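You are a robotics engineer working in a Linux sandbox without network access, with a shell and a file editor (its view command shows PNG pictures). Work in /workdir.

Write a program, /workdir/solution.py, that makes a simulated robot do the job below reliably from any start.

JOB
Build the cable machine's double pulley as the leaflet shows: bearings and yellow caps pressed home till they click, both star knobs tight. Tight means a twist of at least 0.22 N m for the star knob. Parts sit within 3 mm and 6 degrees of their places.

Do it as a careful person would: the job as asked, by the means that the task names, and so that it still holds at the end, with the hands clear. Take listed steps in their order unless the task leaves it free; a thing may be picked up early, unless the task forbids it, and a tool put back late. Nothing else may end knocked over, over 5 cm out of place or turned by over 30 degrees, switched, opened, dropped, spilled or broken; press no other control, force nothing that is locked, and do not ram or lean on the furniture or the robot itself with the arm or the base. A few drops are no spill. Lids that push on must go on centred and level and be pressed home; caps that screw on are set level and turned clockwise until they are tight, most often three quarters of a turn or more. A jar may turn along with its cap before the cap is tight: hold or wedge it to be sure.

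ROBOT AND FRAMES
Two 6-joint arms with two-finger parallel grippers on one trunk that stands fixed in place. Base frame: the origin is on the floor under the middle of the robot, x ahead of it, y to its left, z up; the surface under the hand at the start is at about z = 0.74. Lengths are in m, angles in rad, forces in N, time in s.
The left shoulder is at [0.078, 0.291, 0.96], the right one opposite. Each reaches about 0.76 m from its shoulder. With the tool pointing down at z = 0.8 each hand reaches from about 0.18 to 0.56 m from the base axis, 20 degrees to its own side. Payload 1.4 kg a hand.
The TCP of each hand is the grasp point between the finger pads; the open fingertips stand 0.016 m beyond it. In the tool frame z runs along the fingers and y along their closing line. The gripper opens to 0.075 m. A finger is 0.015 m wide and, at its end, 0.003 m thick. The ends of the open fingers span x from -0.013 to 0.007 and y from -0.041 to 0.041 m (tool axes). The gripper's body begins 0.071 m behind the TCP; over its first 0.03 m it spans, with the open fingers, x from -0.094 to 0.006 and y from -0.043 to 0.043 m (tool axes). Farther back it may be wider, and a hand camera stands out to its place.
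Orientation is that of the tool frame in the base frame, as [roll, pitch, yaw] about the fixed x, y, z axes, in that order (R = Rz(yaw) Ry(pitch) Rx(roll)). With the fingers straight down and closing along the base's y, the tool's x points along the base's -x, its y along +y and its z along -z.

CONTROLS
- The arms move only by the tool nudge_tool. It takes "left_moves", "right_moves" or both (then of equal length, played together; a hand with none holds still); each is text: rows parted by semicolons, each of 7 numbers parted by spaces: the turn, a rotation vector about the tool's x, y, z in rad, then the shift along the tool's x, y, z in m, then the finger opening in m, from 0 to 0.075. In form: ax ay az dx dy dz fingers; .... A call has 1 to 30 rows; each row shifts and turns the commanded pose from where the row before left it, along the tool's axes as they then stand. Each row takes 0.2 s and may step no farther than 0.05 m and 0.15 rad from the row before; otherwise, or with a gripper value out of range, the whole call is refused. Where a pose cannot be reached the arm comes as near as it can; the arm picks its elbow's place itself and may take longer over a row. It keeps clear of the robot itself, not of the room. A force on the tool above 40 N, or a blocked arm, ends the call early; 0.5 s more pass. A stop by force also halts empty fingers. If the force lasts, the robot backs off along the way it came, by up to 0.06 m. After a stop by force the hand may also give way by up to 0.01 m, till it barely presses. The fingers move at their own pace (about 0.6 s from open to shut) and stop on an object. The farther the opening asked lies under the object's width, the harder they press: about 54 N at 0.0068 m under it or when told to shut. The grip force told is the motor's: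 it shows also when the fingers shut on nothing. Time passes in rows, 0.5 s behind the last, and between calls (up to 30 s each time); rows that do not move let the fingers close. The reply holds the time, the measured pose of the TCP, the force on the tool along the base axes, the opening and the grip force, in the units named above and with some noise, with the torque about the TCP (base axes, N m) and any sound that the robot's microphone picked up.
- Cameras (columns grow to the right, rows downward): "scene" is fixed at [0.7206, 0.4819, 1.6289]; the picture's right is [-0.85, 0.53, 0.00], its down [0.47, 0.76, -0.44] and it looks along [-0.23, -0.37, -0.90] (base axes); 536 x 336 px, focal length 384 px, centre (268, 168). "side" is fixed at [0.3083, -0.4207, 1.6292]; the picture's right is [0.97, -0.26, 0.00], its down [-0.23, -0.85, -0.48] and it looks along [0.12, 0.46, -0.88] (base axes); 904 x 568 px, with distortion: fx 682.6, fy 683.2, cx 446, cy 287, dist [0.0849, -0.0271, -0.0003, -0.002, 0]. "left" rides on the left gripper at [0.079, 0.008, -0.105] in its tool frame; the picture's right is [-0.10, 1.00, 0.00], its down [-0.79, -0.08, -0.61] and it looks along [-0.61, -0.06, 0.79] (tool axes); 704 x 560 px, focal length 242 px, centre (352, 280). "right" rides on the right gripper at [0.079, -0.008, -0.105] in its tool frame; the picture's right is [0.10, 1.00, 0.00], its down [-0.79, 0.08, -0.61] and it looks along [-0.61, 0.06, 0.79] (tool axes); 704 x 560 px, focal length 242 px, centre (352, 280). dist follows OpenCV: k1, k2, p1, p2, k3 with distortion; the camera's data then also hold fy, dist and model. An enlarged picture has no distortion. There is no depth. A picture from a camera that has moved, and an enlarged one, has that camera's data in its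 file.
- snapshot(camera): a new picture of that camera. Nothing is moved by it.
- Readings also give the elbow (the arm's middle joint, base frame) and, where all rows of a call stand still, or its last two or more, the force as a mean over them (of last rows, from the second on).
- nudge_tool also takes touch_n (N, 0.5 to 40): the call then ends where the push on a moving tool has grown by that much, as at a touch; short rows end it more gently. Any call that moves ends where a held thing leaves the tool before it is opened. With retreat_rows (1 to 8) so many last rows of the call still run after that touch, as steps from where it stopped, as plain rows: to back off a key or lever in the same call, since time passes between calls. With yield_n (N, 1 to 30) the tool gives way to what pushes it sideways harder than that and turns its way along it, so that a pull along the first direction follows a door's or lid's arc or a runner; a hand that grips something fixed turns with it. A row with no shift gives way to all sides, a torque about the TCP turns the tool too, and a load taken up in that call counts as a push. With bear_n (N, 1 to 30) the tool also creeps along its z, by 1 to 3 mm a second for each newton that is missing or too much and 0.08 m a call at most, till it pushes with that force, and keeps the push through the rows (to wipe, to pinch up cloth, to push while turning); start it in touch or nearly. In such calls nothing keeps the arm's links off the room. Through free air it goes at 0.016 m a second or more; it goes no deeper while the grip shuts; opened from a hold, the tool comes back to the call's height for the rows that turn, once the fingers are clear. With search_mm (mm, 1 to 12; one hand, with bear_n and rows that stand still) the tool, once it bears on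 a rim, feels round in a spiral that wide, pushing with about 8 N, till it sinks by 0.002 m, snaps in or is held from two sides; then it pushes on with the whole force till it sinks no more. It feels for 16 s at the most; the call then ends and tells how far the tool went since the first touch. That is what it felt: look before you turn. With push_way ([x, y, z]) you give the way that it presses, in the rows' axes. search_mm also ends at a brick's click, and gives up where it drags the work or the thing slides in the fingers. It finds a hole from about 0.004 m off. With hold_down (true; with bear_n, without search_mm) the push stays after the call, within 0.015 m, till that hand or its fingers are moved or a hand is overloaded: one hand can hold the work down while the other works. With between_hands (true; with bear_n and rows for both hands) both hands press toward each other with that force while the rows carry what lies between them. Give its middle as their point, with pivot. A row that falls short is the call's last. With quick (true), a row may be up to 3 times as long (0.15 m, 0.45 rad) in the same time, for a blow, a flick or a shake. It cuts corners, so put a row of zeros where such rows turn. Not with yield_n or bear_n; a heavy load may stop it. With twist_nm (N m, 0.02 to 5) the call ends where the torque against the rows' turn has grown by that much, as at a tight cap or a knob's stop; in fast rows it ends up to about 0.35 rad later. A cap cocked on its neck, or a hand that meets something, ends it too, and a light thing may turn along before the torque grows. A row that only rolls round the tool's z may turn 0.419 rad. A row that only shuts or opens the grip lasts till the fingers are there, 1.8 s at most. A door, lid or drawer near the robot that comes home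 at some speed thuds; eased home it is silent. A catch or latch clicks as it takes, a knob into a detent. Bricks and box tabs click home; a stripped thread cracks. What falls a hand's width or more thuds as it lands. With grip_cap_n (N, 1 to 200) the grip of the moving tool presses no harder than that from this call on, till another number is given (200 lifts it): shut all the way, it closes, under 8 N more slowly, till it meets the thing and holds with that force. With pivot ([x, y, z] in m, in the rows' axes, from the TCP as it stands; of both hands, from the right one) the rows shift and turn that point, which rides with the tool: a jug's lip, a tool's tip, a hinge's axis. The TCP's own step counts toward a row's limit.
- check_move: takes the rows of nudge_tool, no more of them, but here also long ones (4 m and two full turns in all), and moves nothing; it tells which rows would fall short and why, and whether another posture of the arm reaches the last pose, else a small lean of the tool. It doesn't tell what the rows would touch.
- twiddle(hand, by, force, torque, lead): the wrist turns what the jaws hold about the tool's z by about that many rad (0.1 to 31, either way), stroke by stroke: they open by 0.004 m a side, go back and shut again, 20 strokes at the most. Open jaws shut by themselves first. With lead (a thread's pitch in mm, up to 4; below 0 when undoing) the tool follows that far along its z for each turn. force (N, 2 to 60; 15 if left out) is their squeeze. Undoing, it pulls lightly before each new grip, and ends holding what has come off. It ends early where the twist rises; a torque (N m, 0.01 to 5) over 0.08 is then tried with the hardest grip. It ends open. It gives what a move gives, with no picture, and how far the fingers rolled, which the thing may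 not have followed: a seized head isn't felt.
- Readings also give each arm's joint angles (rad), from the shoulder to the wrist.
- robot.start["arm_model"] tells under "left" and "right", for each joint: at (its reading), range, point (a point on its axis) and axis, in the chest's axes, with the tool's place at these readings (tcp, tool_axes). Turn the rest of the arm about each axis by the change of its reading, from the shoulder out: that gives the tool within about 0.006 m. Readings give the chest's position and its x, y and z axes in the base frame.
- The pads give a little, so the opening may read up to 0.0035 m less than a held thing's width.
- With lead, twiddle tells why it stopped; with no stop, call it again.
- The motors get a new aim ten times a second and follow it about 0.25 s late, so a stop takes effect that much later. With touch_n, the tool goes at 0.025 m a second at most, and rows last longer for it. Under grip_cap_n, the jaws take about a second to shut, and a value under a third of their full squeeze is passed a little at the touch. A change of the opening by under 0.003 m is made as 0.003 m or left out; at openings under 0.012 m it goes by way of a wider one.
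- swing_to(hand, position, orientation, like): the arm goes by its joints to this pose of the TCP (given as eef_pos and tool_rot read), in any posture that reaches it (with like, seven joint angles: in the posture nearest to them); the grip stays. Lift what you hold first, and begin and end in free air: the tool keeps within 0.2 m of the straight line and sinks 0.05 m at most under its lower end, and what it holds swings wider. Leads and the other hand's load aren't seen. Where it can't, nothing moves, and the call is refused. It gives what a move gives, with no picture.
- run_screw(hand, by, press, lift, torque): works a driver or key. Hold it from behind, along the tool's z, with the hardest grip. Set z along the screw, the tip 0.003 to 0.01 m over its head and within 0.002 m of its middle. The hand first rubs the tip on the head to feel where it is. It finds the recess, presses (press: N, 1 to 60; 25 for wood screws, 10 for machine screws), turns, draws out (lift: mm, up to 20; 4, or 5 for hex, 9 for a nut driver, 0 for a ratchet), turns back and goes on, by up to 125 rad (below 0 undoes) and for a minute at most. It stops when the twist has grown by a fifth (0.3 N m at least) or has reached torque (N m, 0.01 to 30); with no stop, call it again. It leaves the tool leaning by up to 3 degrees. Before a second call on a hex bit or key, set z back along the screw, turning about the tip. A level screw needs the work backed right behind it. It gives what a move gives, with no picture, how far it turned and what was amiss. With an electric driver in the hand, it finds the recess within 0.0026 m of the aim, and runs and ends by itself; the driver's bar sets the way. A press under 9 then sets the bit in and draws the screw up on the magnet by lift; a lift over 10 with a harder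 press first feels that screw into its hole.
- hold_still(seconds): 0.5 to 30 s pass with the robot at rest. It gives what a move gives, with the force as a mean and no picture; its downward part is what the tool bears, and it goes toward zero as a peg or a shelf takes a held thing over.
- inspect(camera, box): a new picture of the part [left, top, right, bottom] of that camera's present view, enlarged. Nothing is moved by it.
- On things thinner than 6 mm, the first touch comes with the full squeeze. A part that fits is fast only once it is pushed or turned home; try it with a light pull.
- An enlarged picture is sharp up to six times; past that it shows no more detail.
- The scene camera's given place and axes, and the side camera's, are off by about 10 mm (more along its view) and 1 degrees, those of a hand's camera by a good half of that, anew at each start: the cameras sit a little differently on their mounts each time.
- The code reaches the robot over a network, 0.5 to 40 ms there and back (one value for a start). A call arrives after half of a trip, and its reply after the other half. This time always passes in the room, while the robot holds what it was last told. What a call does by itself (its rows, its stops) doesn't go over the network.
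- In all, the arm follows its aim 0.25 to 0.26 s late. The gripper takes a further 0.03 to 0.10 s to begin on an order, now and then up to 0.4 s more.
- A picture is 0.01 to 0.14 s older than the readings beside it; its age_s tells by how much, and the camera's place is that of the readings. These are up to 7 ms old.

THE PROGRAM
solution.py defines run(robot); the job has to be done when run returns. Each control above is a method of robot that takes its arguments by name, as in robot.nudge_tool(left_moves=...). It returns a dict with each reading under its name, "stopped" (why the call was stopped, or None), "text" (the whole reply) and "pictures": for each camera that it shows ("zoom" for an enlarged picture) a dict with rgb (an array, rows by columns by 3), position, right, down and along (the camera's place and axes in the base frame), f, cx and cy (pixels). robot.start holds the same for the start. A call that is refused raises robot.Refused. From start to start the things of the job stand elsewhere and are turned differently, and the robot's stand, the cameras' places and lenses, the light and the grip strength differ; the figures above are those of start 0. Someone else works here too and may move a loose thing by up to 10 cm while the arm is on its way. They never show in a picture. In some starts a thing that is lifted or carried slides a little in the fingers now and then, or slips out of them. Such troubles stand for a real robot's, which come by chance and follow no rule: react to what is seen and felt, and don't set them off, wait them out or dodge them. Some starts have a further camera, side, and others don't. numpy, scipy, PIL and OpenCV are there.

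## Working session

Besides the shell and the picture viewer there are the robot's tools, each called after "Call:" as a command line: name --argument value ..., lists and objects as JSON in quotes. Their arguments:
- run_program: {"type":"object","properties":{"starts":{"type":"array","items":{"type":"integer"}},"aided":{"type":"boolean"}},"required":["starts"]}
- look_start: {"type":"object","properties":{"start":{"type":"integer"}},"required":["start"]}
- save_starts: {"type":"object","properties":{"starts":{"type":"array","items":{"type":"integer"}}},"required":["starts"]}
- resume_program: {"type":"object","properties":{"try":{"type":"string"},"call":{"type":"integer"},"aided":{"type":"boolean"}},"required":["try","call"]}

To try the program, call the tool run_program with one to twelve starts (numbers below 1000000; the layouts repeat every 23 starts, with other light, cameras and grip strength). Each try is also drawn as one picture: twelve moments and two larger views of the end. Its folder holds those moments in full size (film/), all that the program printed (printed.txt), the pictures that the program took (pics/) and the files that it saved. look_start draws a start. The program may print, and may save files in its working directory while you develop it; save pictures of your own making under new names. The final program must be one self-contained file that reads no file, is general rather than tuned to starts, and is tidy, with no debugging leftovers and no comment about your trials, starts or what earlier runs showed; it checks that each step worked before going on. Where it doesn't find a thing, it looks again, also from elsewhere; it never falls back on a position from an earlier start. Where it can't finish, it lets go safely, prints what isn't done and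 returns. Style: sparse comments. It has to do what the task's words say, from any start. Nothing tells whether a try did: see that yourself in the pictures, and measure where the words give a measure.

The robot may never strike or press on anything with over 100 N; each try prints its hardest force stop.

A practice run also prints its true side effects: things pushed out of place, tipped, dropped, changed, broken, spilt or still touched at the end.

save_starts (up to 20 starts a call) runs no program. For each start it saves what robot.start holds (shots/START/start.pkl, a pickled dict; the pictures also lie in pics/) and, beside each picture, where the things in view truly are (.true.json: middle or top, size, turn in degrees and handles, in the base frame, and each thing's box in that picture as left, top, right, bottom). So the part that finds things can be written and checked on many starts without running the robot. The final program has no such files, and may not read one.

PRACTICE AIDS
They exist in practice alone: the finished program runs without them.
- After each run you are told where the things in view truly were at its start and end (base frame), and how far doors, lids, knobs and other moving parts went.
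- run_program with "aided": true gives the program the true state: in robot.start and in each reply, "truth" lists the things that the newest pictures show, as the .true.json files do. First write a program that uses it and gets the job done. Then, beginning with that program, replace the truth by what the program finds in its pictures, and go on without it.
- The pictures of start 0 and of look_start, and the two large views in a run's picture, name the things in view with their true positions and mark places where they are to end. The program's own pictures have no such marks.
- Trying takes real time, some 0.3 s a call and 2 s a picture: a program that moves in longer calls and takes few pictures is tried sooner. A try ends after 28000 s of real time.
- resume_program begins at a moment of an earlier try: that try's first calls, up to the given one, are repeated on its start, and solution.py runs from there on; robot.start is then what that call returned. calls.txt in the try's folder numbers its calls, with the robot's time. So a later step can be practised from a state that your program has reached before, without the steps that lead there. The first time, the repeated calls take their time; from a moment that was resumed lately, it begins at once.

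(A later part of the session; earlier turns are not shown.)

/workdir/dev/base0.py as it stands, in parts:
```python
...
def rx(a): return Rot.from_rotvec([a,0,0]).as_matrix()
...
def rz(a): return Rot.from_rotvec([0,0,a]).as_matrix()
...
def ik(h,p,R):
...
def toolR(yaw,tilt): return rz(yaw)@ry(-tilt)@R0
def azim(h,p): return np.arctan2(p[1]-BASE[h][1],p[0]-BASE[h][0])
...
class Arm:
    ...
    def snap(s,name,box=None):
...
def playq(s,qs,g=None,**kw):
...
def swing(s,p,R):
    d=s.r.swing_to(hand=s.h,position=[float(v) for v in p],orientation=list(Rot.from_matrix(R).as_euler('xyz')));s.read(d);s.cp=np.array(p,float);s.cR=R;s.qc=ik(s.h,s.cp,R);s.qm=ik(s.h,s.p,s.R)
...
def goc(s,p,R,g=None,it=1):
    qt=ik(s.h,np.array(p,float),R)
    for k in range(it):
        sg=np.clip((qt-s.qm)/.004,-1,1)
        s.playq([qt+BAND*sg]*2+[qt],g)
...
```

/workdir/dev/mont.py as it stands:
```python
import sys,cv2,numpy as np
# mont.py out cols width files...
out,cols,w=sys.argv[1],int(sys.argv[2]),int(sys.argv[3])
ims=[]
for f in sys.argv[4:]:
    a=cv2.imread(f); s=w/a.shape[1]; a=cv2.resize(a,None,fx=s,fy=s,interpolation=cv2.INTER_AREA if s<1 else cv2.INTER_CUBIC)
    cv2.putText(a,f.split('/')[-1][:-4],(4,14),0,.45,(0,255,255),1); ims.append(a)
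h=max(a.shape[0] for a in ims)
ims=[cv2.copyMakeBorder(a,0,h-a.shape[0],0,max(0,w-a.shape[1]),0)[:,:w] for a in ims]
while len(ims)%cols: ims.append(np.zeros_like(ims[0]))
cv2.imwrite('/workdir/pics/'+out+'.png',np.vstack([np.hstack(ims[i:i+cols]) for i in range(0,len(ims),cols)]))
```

View /workdir/pics/m.png

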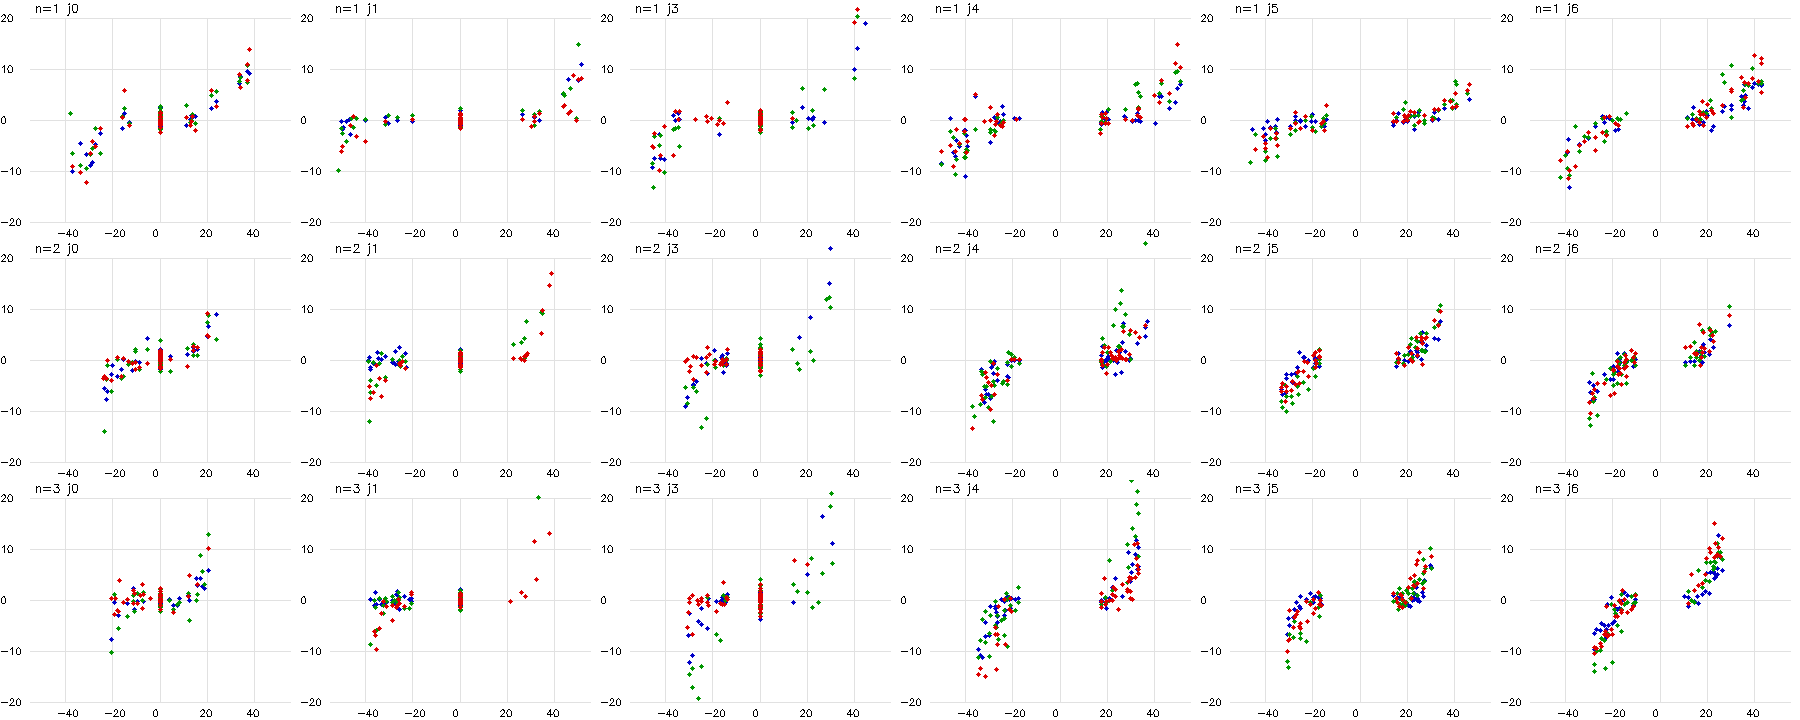

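```bash
cd /workdir/dev; cat >> base0.py <<'E'
def proj(pic,X):
    d=np.array(X)-pic['position'];z=d@pic['along']
    return np.array([pic['cx']+pic['f']*(d@pic['right'])/z,pic['cy']+pic['f']*(d@pic['down'])/z]).T
def zoomat(s,name,X,zm):
    sg=1 if s.h=='left' else -1
    al=np.array([-.61,-.06*sg,.79]);al/=np.linalg.norm(al);r=np.array([-.1*sg,1,0]);r-=al*(r@al);r/=np.linalg.norm(r)
    pic=dict(position=s.p+s.R@[.079,.008*sg,-.105],along=s.R@al,right=s.R@r,down=s.R@np.cross(al,r),f=241.8,cx=352,cy=280)
    u=proj(pic,X);w,h=352/zm,280/zm
    u=np.clip(u,[w,h],[704-w,560-h])
    return s.snap(name,[int(u[0]-w),int(u[1]-h),int(u[0]+w),int(u[1]+h)])
Arm.zoomat=zoomat
E
cat base0.py > ../solution.py; cat >> ../solution.py <<'E'
def run(robot):
    A={h:Arm(robot,h) for h in ('left','right')}
    T=robot.start['truth']
    park={'left':np.array([.25,.55,.98]),'right':np.array([.25,-.55,.98])}
    for h in A: A[h].swing(park[h],toolR(azim(h,park[h]),.2))
    d=robot.snapshot(camera='scene');T=d['truth']
    pl=np.array([t for t in T if t['name']=='axle plate'][0]['centre'])
    rng=np.random.default_rng(0)
    for h,a in A.items():
        n=0
        for k in range(200):
            if n>=16: break
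            tilt=rng.uniform(0,.6);yaw=azim(h,pl)+rng.uniform(-1.3,1.3)
            R=toolR(yaw,tilt)@rx(rng.uniform(-.15,.15))
            p=pl+[0,0,rng.uniform(.06,.1)]+rz(yaw)@[rng.uniform(-.03,.05),rng.uniform(-.04,.04),0]
            q=ik(h,p,R)
            if q is None or q[3]<.5 or abs(q[4])>1.5 or abs(q[6])>2: continue
            try: a.swing(p,R)
            except robot.Refused as e: print(e);continue
            a.goc(p,R)
            a.zoomat(f'pl_{h}{n:02d}',pl+[0,0,-.01],1.8);n+=1
        seen={}
        for t in T:
            c=np.array(t['centre'])
            if t['name']=='axle plate' or seen.get(t['name'],0)>=2: continue
            for tilt in (.3,.5):
                R=toolR(azim(h,c),tilt);p=np.array([c[0],c[1],.81])-rz(azim(h,c))@[.0,0,0]
                q=ik(h,p,R)
                if q is not None and q[3]>.45 and np.hypot(*(p-pl)[:2])>.07: break
            else: continue
            try: a.swing(p+[0,0,.06],R)
            except robot.Refused as e: print(e);continue
            a.goc(p,R)
            seen[t['name']]=seen.get(t['name'],0)+1
            nm=t['name'].split()[1]+h[0]+str(seen[t['name']])
            a.snap(nm+'w');a.zoomat(nm,c,1.8 if 'plate' in nm else 4)
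            a.goc(p+[0,0,.07],R)
        a.swing(park[h],toolR(azim(h,park[h]),.2))
    L,Rr=A['left'],A['right']
    p=np.array([.36,.07,.90]);L.swing(p,toolR(0,0));L.goc(p,toolR(0,0))
    p2=np.array([.36,-.12,.9]);R2=toolR(np.pi/2,.9)
    Rr.swing(p2,R2);Rr.goc(p2,R2)
    Rr.snap('fw');Rr.zoomat('fz',p+[0,-.03,.02],3)
    L.goc(p,toolR(0,0),g=0);Rr.zoomat('fz0',p+[0,0,.02],3)
    for g in (0,.015,.03,.05,.075):
        L.playq([L.qm]*4,g);L.zoomat('own%d'%(g*1000),L.p,2.5)
E
```

```text
(no output)
```

Call:
run_program --starts '[0,2]' --aided true

```text
start 0: the program ran to its end; ended at 149 s after 189 calls; force stops 0; side effects: none; picture: runs/007_start0/film.png
truly, at the start (base frame, m): axle plate middle [0.417, 0.072, 0.77], turned 5.0 degrees; axle spacer middle [0.66, 0.389, 0.744], turned 80.0 degrees; axle spacer middle [0.537, 0.415, 0.744], turned -82.0 degrees; cable sheave middle [0.378, 0.289, 0.749], turned 163.0 degrees; axle spacer middle [0.385, 0.161, 0.744], turned 104.0 degrees; axle spacer middle [0.57, 0.069, 0.744], turned 14.0 degrees; cable sheave middle [0.51, 0.176, 0.749], turned 15.0 degrees; guard sleeve middle [0.303, -0.021, 0.757], turned 18.0 degrees; guard sleeve middle [0.469, -0.016, 0.757], turned -133.0 degrees; guard sleeve middle [0.537, -0.251, 0.757], turned -175.0 degrees; cover plate middle [0.655, 0.116, 0.756], turned -94.0 degrees; ball bearing middle [0.623, 0.253, 0.744], turned -138.0 degrees; star knob middle [0.571, -0.136, 0.752], turned 52.0 degrees; ball bearing middle [0.565, 0.328, 0.744], turned 137.0 degrees; star knob middle [0.406, -0.257, 0.752], turned 115.0 degrees; post cap middle [0.614, -0.258, 0.747], turned -130.0 degrees
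truly, at the end (base frame, m): axle plate middle [0.42, 0.075, 0.77], turned 4.0 degrees; axle spacer middle [0.66, 0.389, 0.744], turned 80.0 degrees; axle spacer middle [0.537, 0.415, 0.744], turned -82.0 degrees; cable sheave middle [0.378, 0.289, 0.749], turned 163.0 degrees; axle spacer middle [0.385, 0.161, 0.744], turned 104.0 degrees; axle spacer middle [0.57, 0.069, 0.744], turned 14.0 degrees; cable sheave middle [0.51, 0.176, 0.749], turned 15.0 degrees; guard sleeve middle [0.303, -0.021, 0.757], turned 18.0 degrees; guard sleeve middle [0.469, -0.016, 0.757], turned -133.0 degrees; guard sleeve middle [0.537, -0.251, 0.757], turned -175.0 degrees; cover plate middle [0.655, 0.116, 0.756], turned -94.0 degrees; ball bearing middle [0.623, 0.253, 0.744], turned -138.0 degrees; star knob middle [0.571, -0.136, 0.752], turned 52.0 degrees; ball bearing middle [0.565, 0.328, 0.744], turned 137.0 degrees; star knob middle [0.406, -0.257, 0.752], turned 115.0 degrees; post cap middle [0.614, -0.258, 0.747], turned -130.0 degrees

start 2: the program crashed; ended at 129 s after 165 calls; force stops 0; side effects: none; picture: runs/007_start2/film.png
truly, at the start (base frame, m): axle plate middle [0.486, 0.064, 0.77], turned -86.0 degrees; axle spacer middle [0.567, 0.224, 0.744], turned -60.0 degrees; axle spacer middle [0.364, 0.057, 0.744], turned 26.0 degrees; cable sheave middle [0.563, 0.31, 0.749], turned 54.0 degrees; axle spacer middle [0.276, 0.228, 0.744], turned 97.0 degrees; axle spacer middle [0.49, 0.188, 0.744], turned 20.0 degrees; cable sheave middle [0.54, 0.462, 0.749], turned -61.0 degrees; guard sleeve middle [0.573, -0.107, 0.757], turned -168.0 degrees; guard sleeve middle [0.381, -0.185, 0.757], turned 97.0 degrees; guard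 sleeve middle [0.622, -0.207, 0.757], turned 51.0 degrees; cover plate middle [0.646, 0.083, 0.756], turned -92.0 degrees; ball bearing middle [0.379, 0.138, 0.744], turned 17.0 degrees; star knob middle [0.349, -0.009, 0.752], turned -15.0 degrees; ball bearing middle [0.648, 0.268, 0.744], turned 4.0 degrees; star knob middle [0.645, -0.275, 0.752], turned -174.0 degrees; post cap middle [0.671, -0.151, 0.747], turned -162.0 degrees
truly, at the end (base frame, m): axle plate middle [0.486, 0.064, 0.77], turned -86.0 degrees; axle spacer middle [0.567, 0.224, 0.744], turned -60.0 degrees; axle spacer middle [0.364, 0.057, 0.744], turned 26.0 degrees; cable sheave middle [0.563, 0.31, 0.749], turned 54.0 degrees; axle spacer middle [0.276, 0.228, 0.744], turned 97.0 degrees; axle spacer middle [0.49, 0.188, 0.744], turned 20.0 degrees; cable sheave middle [0.54, 0.462, 0.749], turned -61.0 degrees; guard sleeve middle [0.573, -0.107, 0.757], turned -168.0 degrees; guard sleeve middle [0.381, -0.185, 0.757], turned 97.0 degrees; guard sleeve middle [0.622, -0.207, 0.757], turned 51.0 degrees; cover plate middle [0.646, 0.083, 0.756], turned -92.0 degrees; ball bearing middle [0.379, 0.138, 0.744], turned 17.0 degrees; star knob middle [0.349, -0.009, 0.752], turned -15.0 degrees; ball bearing middle [0.648, 0.268, 0.744], turned 4.0 degrees; star knob middle [0.645, -0.275, 0.752], turned -174.0 degrees; post cap middle [0.671, -0.151, 0.747], turned -162.0 degrees
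it found no way there; nothing moved
Traceback (most recent call last):
  File "solution.py", line 134, in run
    a.goc(p+[0,0,.07],R)
    ~~~~~^^^^^^^^^^^^^^^
  File "solution.py", line 84, in goc
    sg=np.clip((qt-s.qm)/.004,-1,1)
                ~~^~~~~
TypeError: unsupported operand type(s) for -: 'NoneType' and 'float'
```

```bash
cd /workdir/runs/007_start0; ls *.png | tr '\n' ' '; python3 ../../dev/mont.py m 3 640 spacerl1.png sheavel1.png bearingl1.png sleever1.png knobr1.png capr1.png fw.png fz.png fz0.png
```

```text
bearingl1.png bearingl1w.png bearingl2.png bearingl2w.png capr1.png capr1w.png film.png fw.png fz.png fz0.png knobr1.png knobr1w.png knobr2.png knobr2w.png own0.png own15.png own30.png own50.png own75.png pl_left00.png pl_left01.png pl_left02.png pl_left03.png pl_left04.png pl_left05.png pl_left06.png pl_left07.png pl_left08.png pl_left09.png pl_left10.png pl_left11.png pl_left12.png pl_left13.png pl_left14.png pl_left15.png pl_right00.png pl_right01.png pl_right02.png pl_right03.png pl_right04.png pl_right05.png pl_right06.png pl_right07.png pl_right08.png pl_right09.png pl_right10.png pl_right11.png pl_right12.png pl_right13.png pl_right14.png pl_right15.png sheavel1.png sheavel1w.png sheavel2.png sheavel2w.png sleevel1.png sleevel1w.png sleevel2.png sleevel2w.png sleever1.png sleever1w.png sleever2.png sleever2w.png spacerl1.png spacerl1w.png spacerl2.png spacerl2w.png spacerr1.png spacerr1w.png 
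```

View /workdir/pics/m.png

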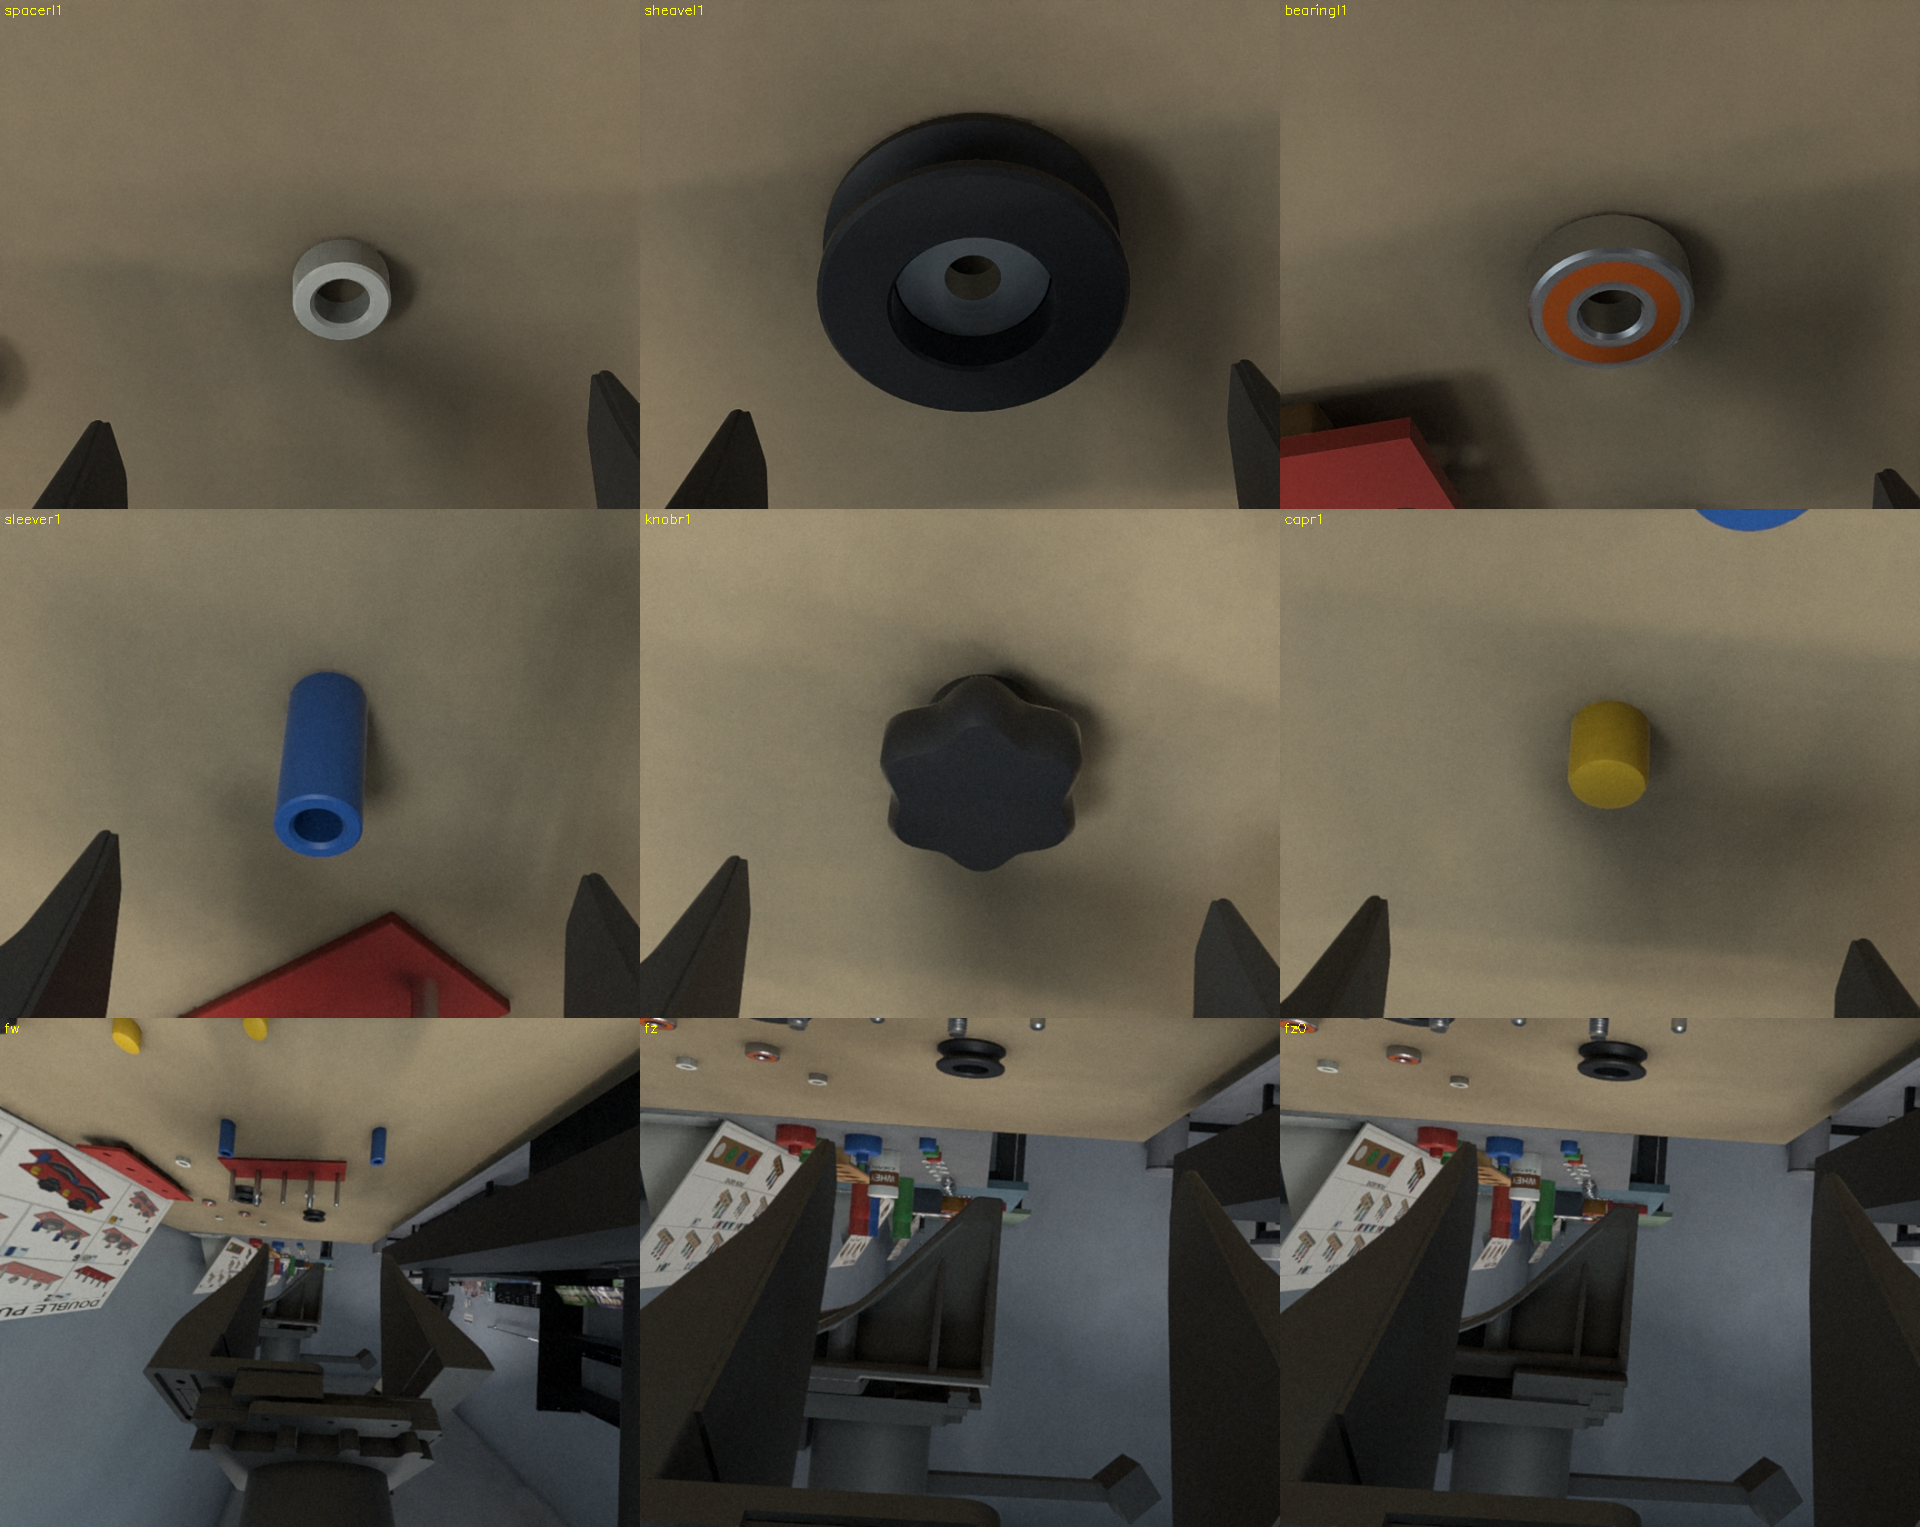

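```bash
cd /workdir/runs/007_start0; python3 ../../dev/mont.py m 4 480 pl_left0[0-3].png pl_right0[0-3].png own0.png own15.png own30.png own75.png; python3 - <<'E'
import cv2,numpy as np
a=cv2.imread('fz.png')[150:560,150:620]
a=np.clip((a/255.)**.6*255,0,255).astype(np.uint8)
cv2.imwrite('/workdir/pics/a.png',cv2.resize(a,None,fx=2,fy=2,interpolation=cv2.INTER_CUBIC))
E
```

```text
(no output)
```

View /workdir/pics/m.png

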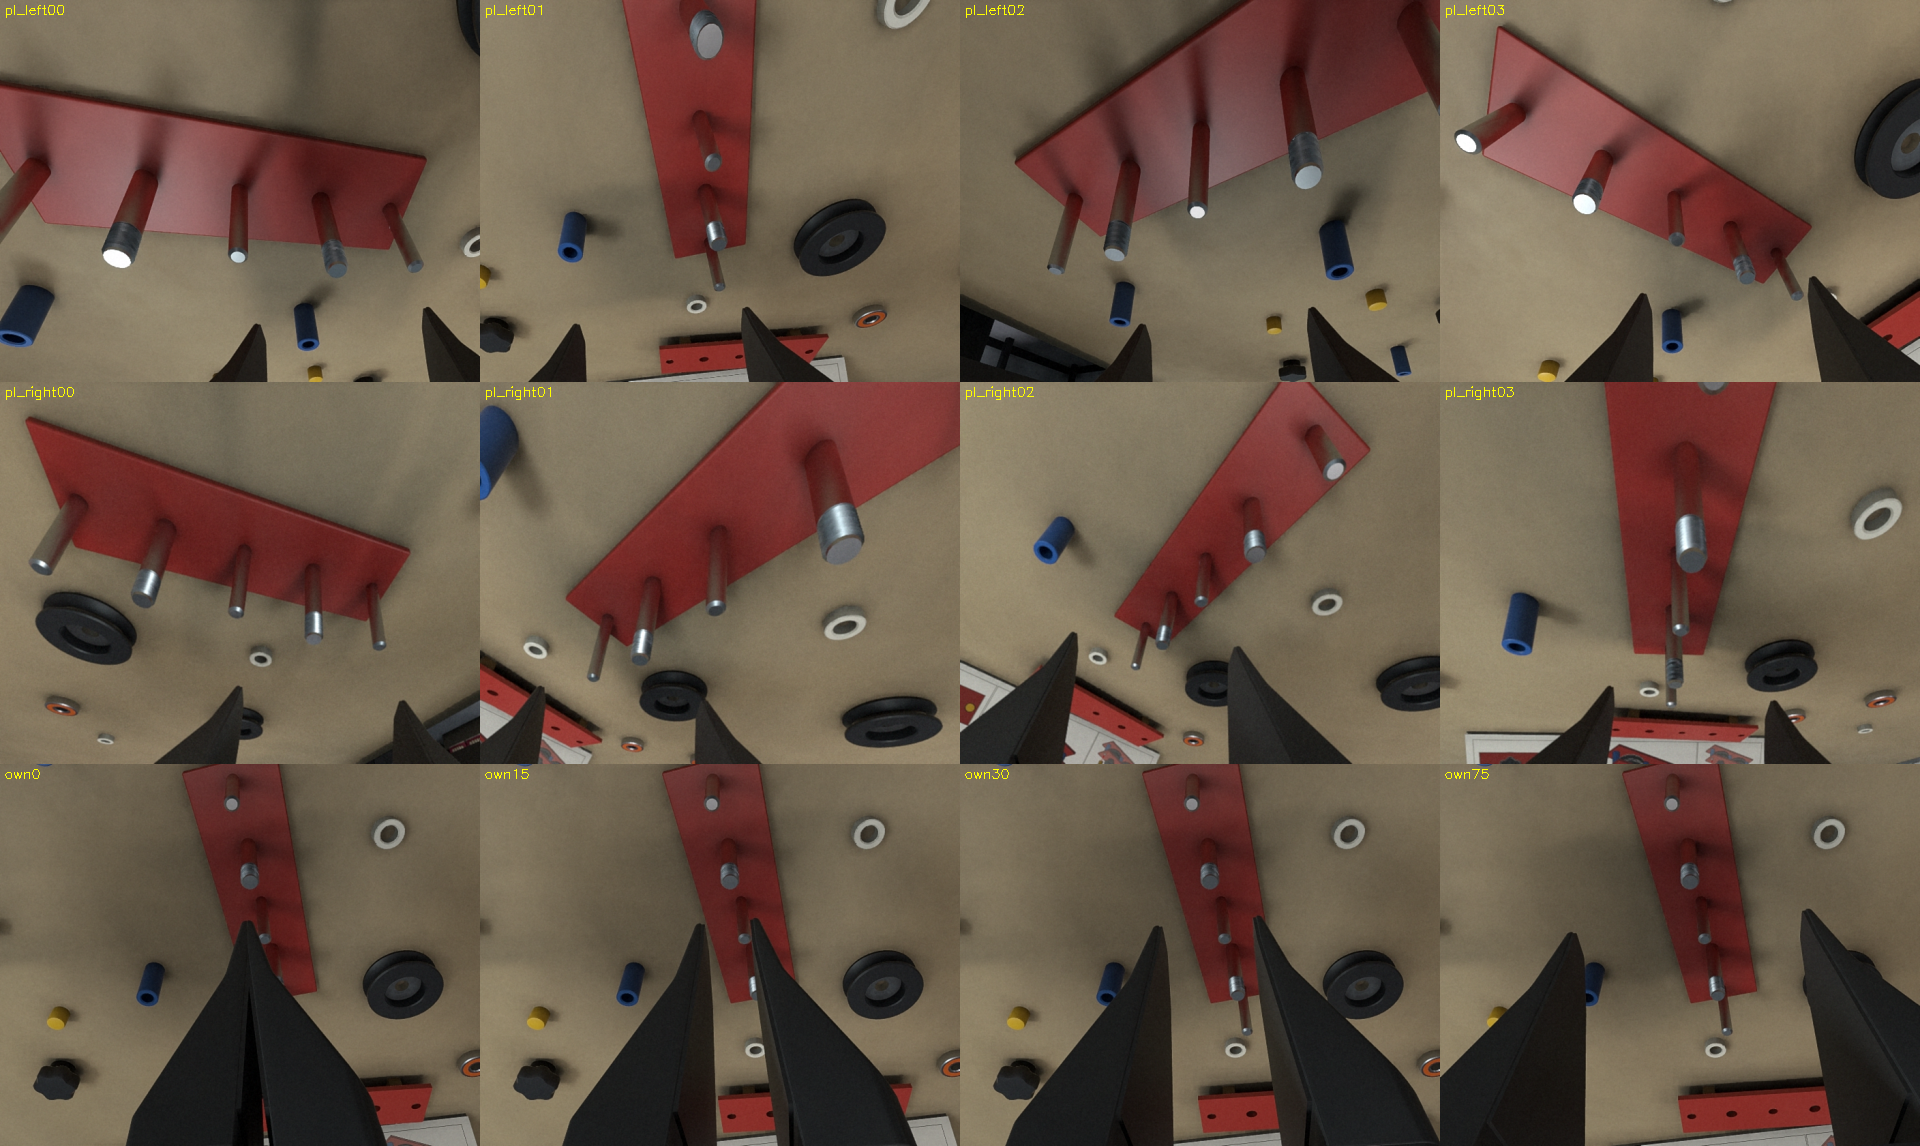

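View /workdir/pics/a.png

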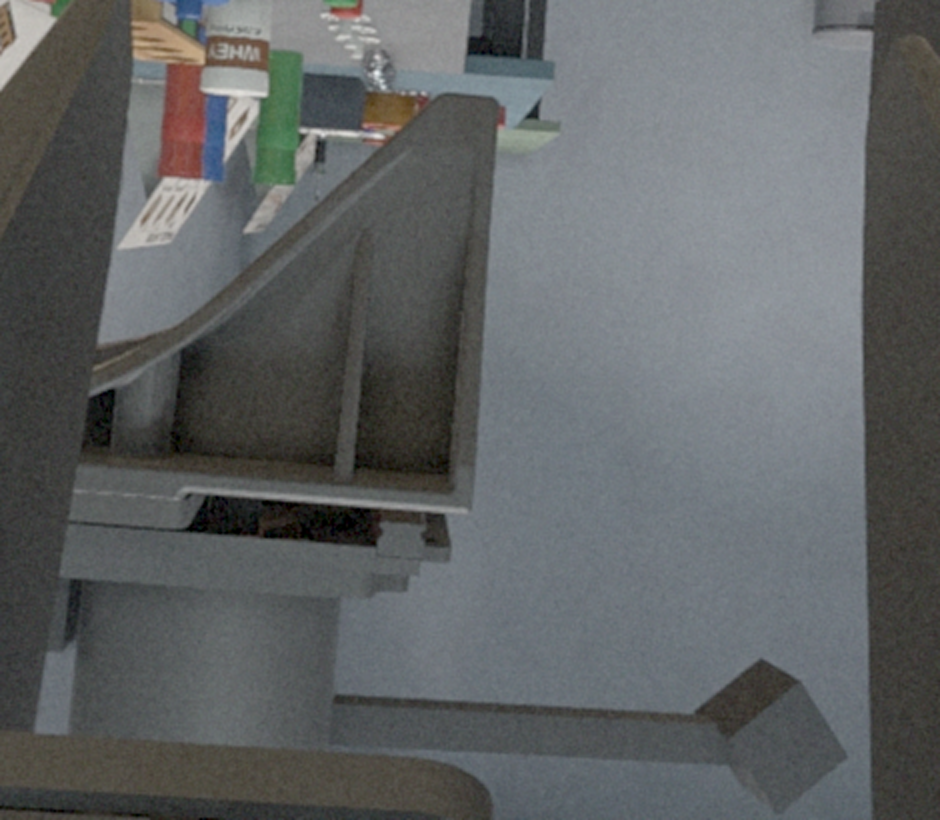

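```bash
cd /workdir/runs/007_start0; python3 - <<'E'
import cv2,numpy as np
a=cv2.imread('pl_left00.png')[230:410,120:400]
b=cv2.imread('spacerl1.png')[230:410,240:520]
c=cv2.imread('bearingl1.png')[230:410,230:510]
d=cv2.imread('pl_right01.png')[120:300,400:680]
r=lambda a:cv2.resize(a,None,fx=3,fy=3,interpolation=cv2.INTER_NEAREST)
cv2.imwrite('/workdir/pics/a.png',np.vstack([np.hstack([r(a),r(b)]),np.hstack([r(c),r(d)])]))
import pickle
L=pickle.load(open('log.pkl','rb'))
print(L[0]['pic']);print([l['pic'] for l in L if l['name']=='spacerl1'])
E
```

```text
{'position': array([0.4088, 0.1542, 0.8994]), 'right': array([0.9219, 0.3522, 0.1615]), 'down': array([ 0.0587, -0.5388,  0.8403]), 'along': array([ 0.383 , -0.7653, -0.5174]), 'f': 435.3, 'cx': 493.3, 'cy': 504.1, 'age_s': 0.014}
[{'position': array([0.4254, 0.3964, 0.8845]), 'right': array([-0.1496,  0.9883,  0.0307]), 'down': array([0.6003, 0.0662, 0.7971]), 'along': array([ 0.7856,  0.1377, -0.6032]), 'f': 967.1, 'cx': 368.0, 'cy': 528.0, 'age_s': 0.034}]
```

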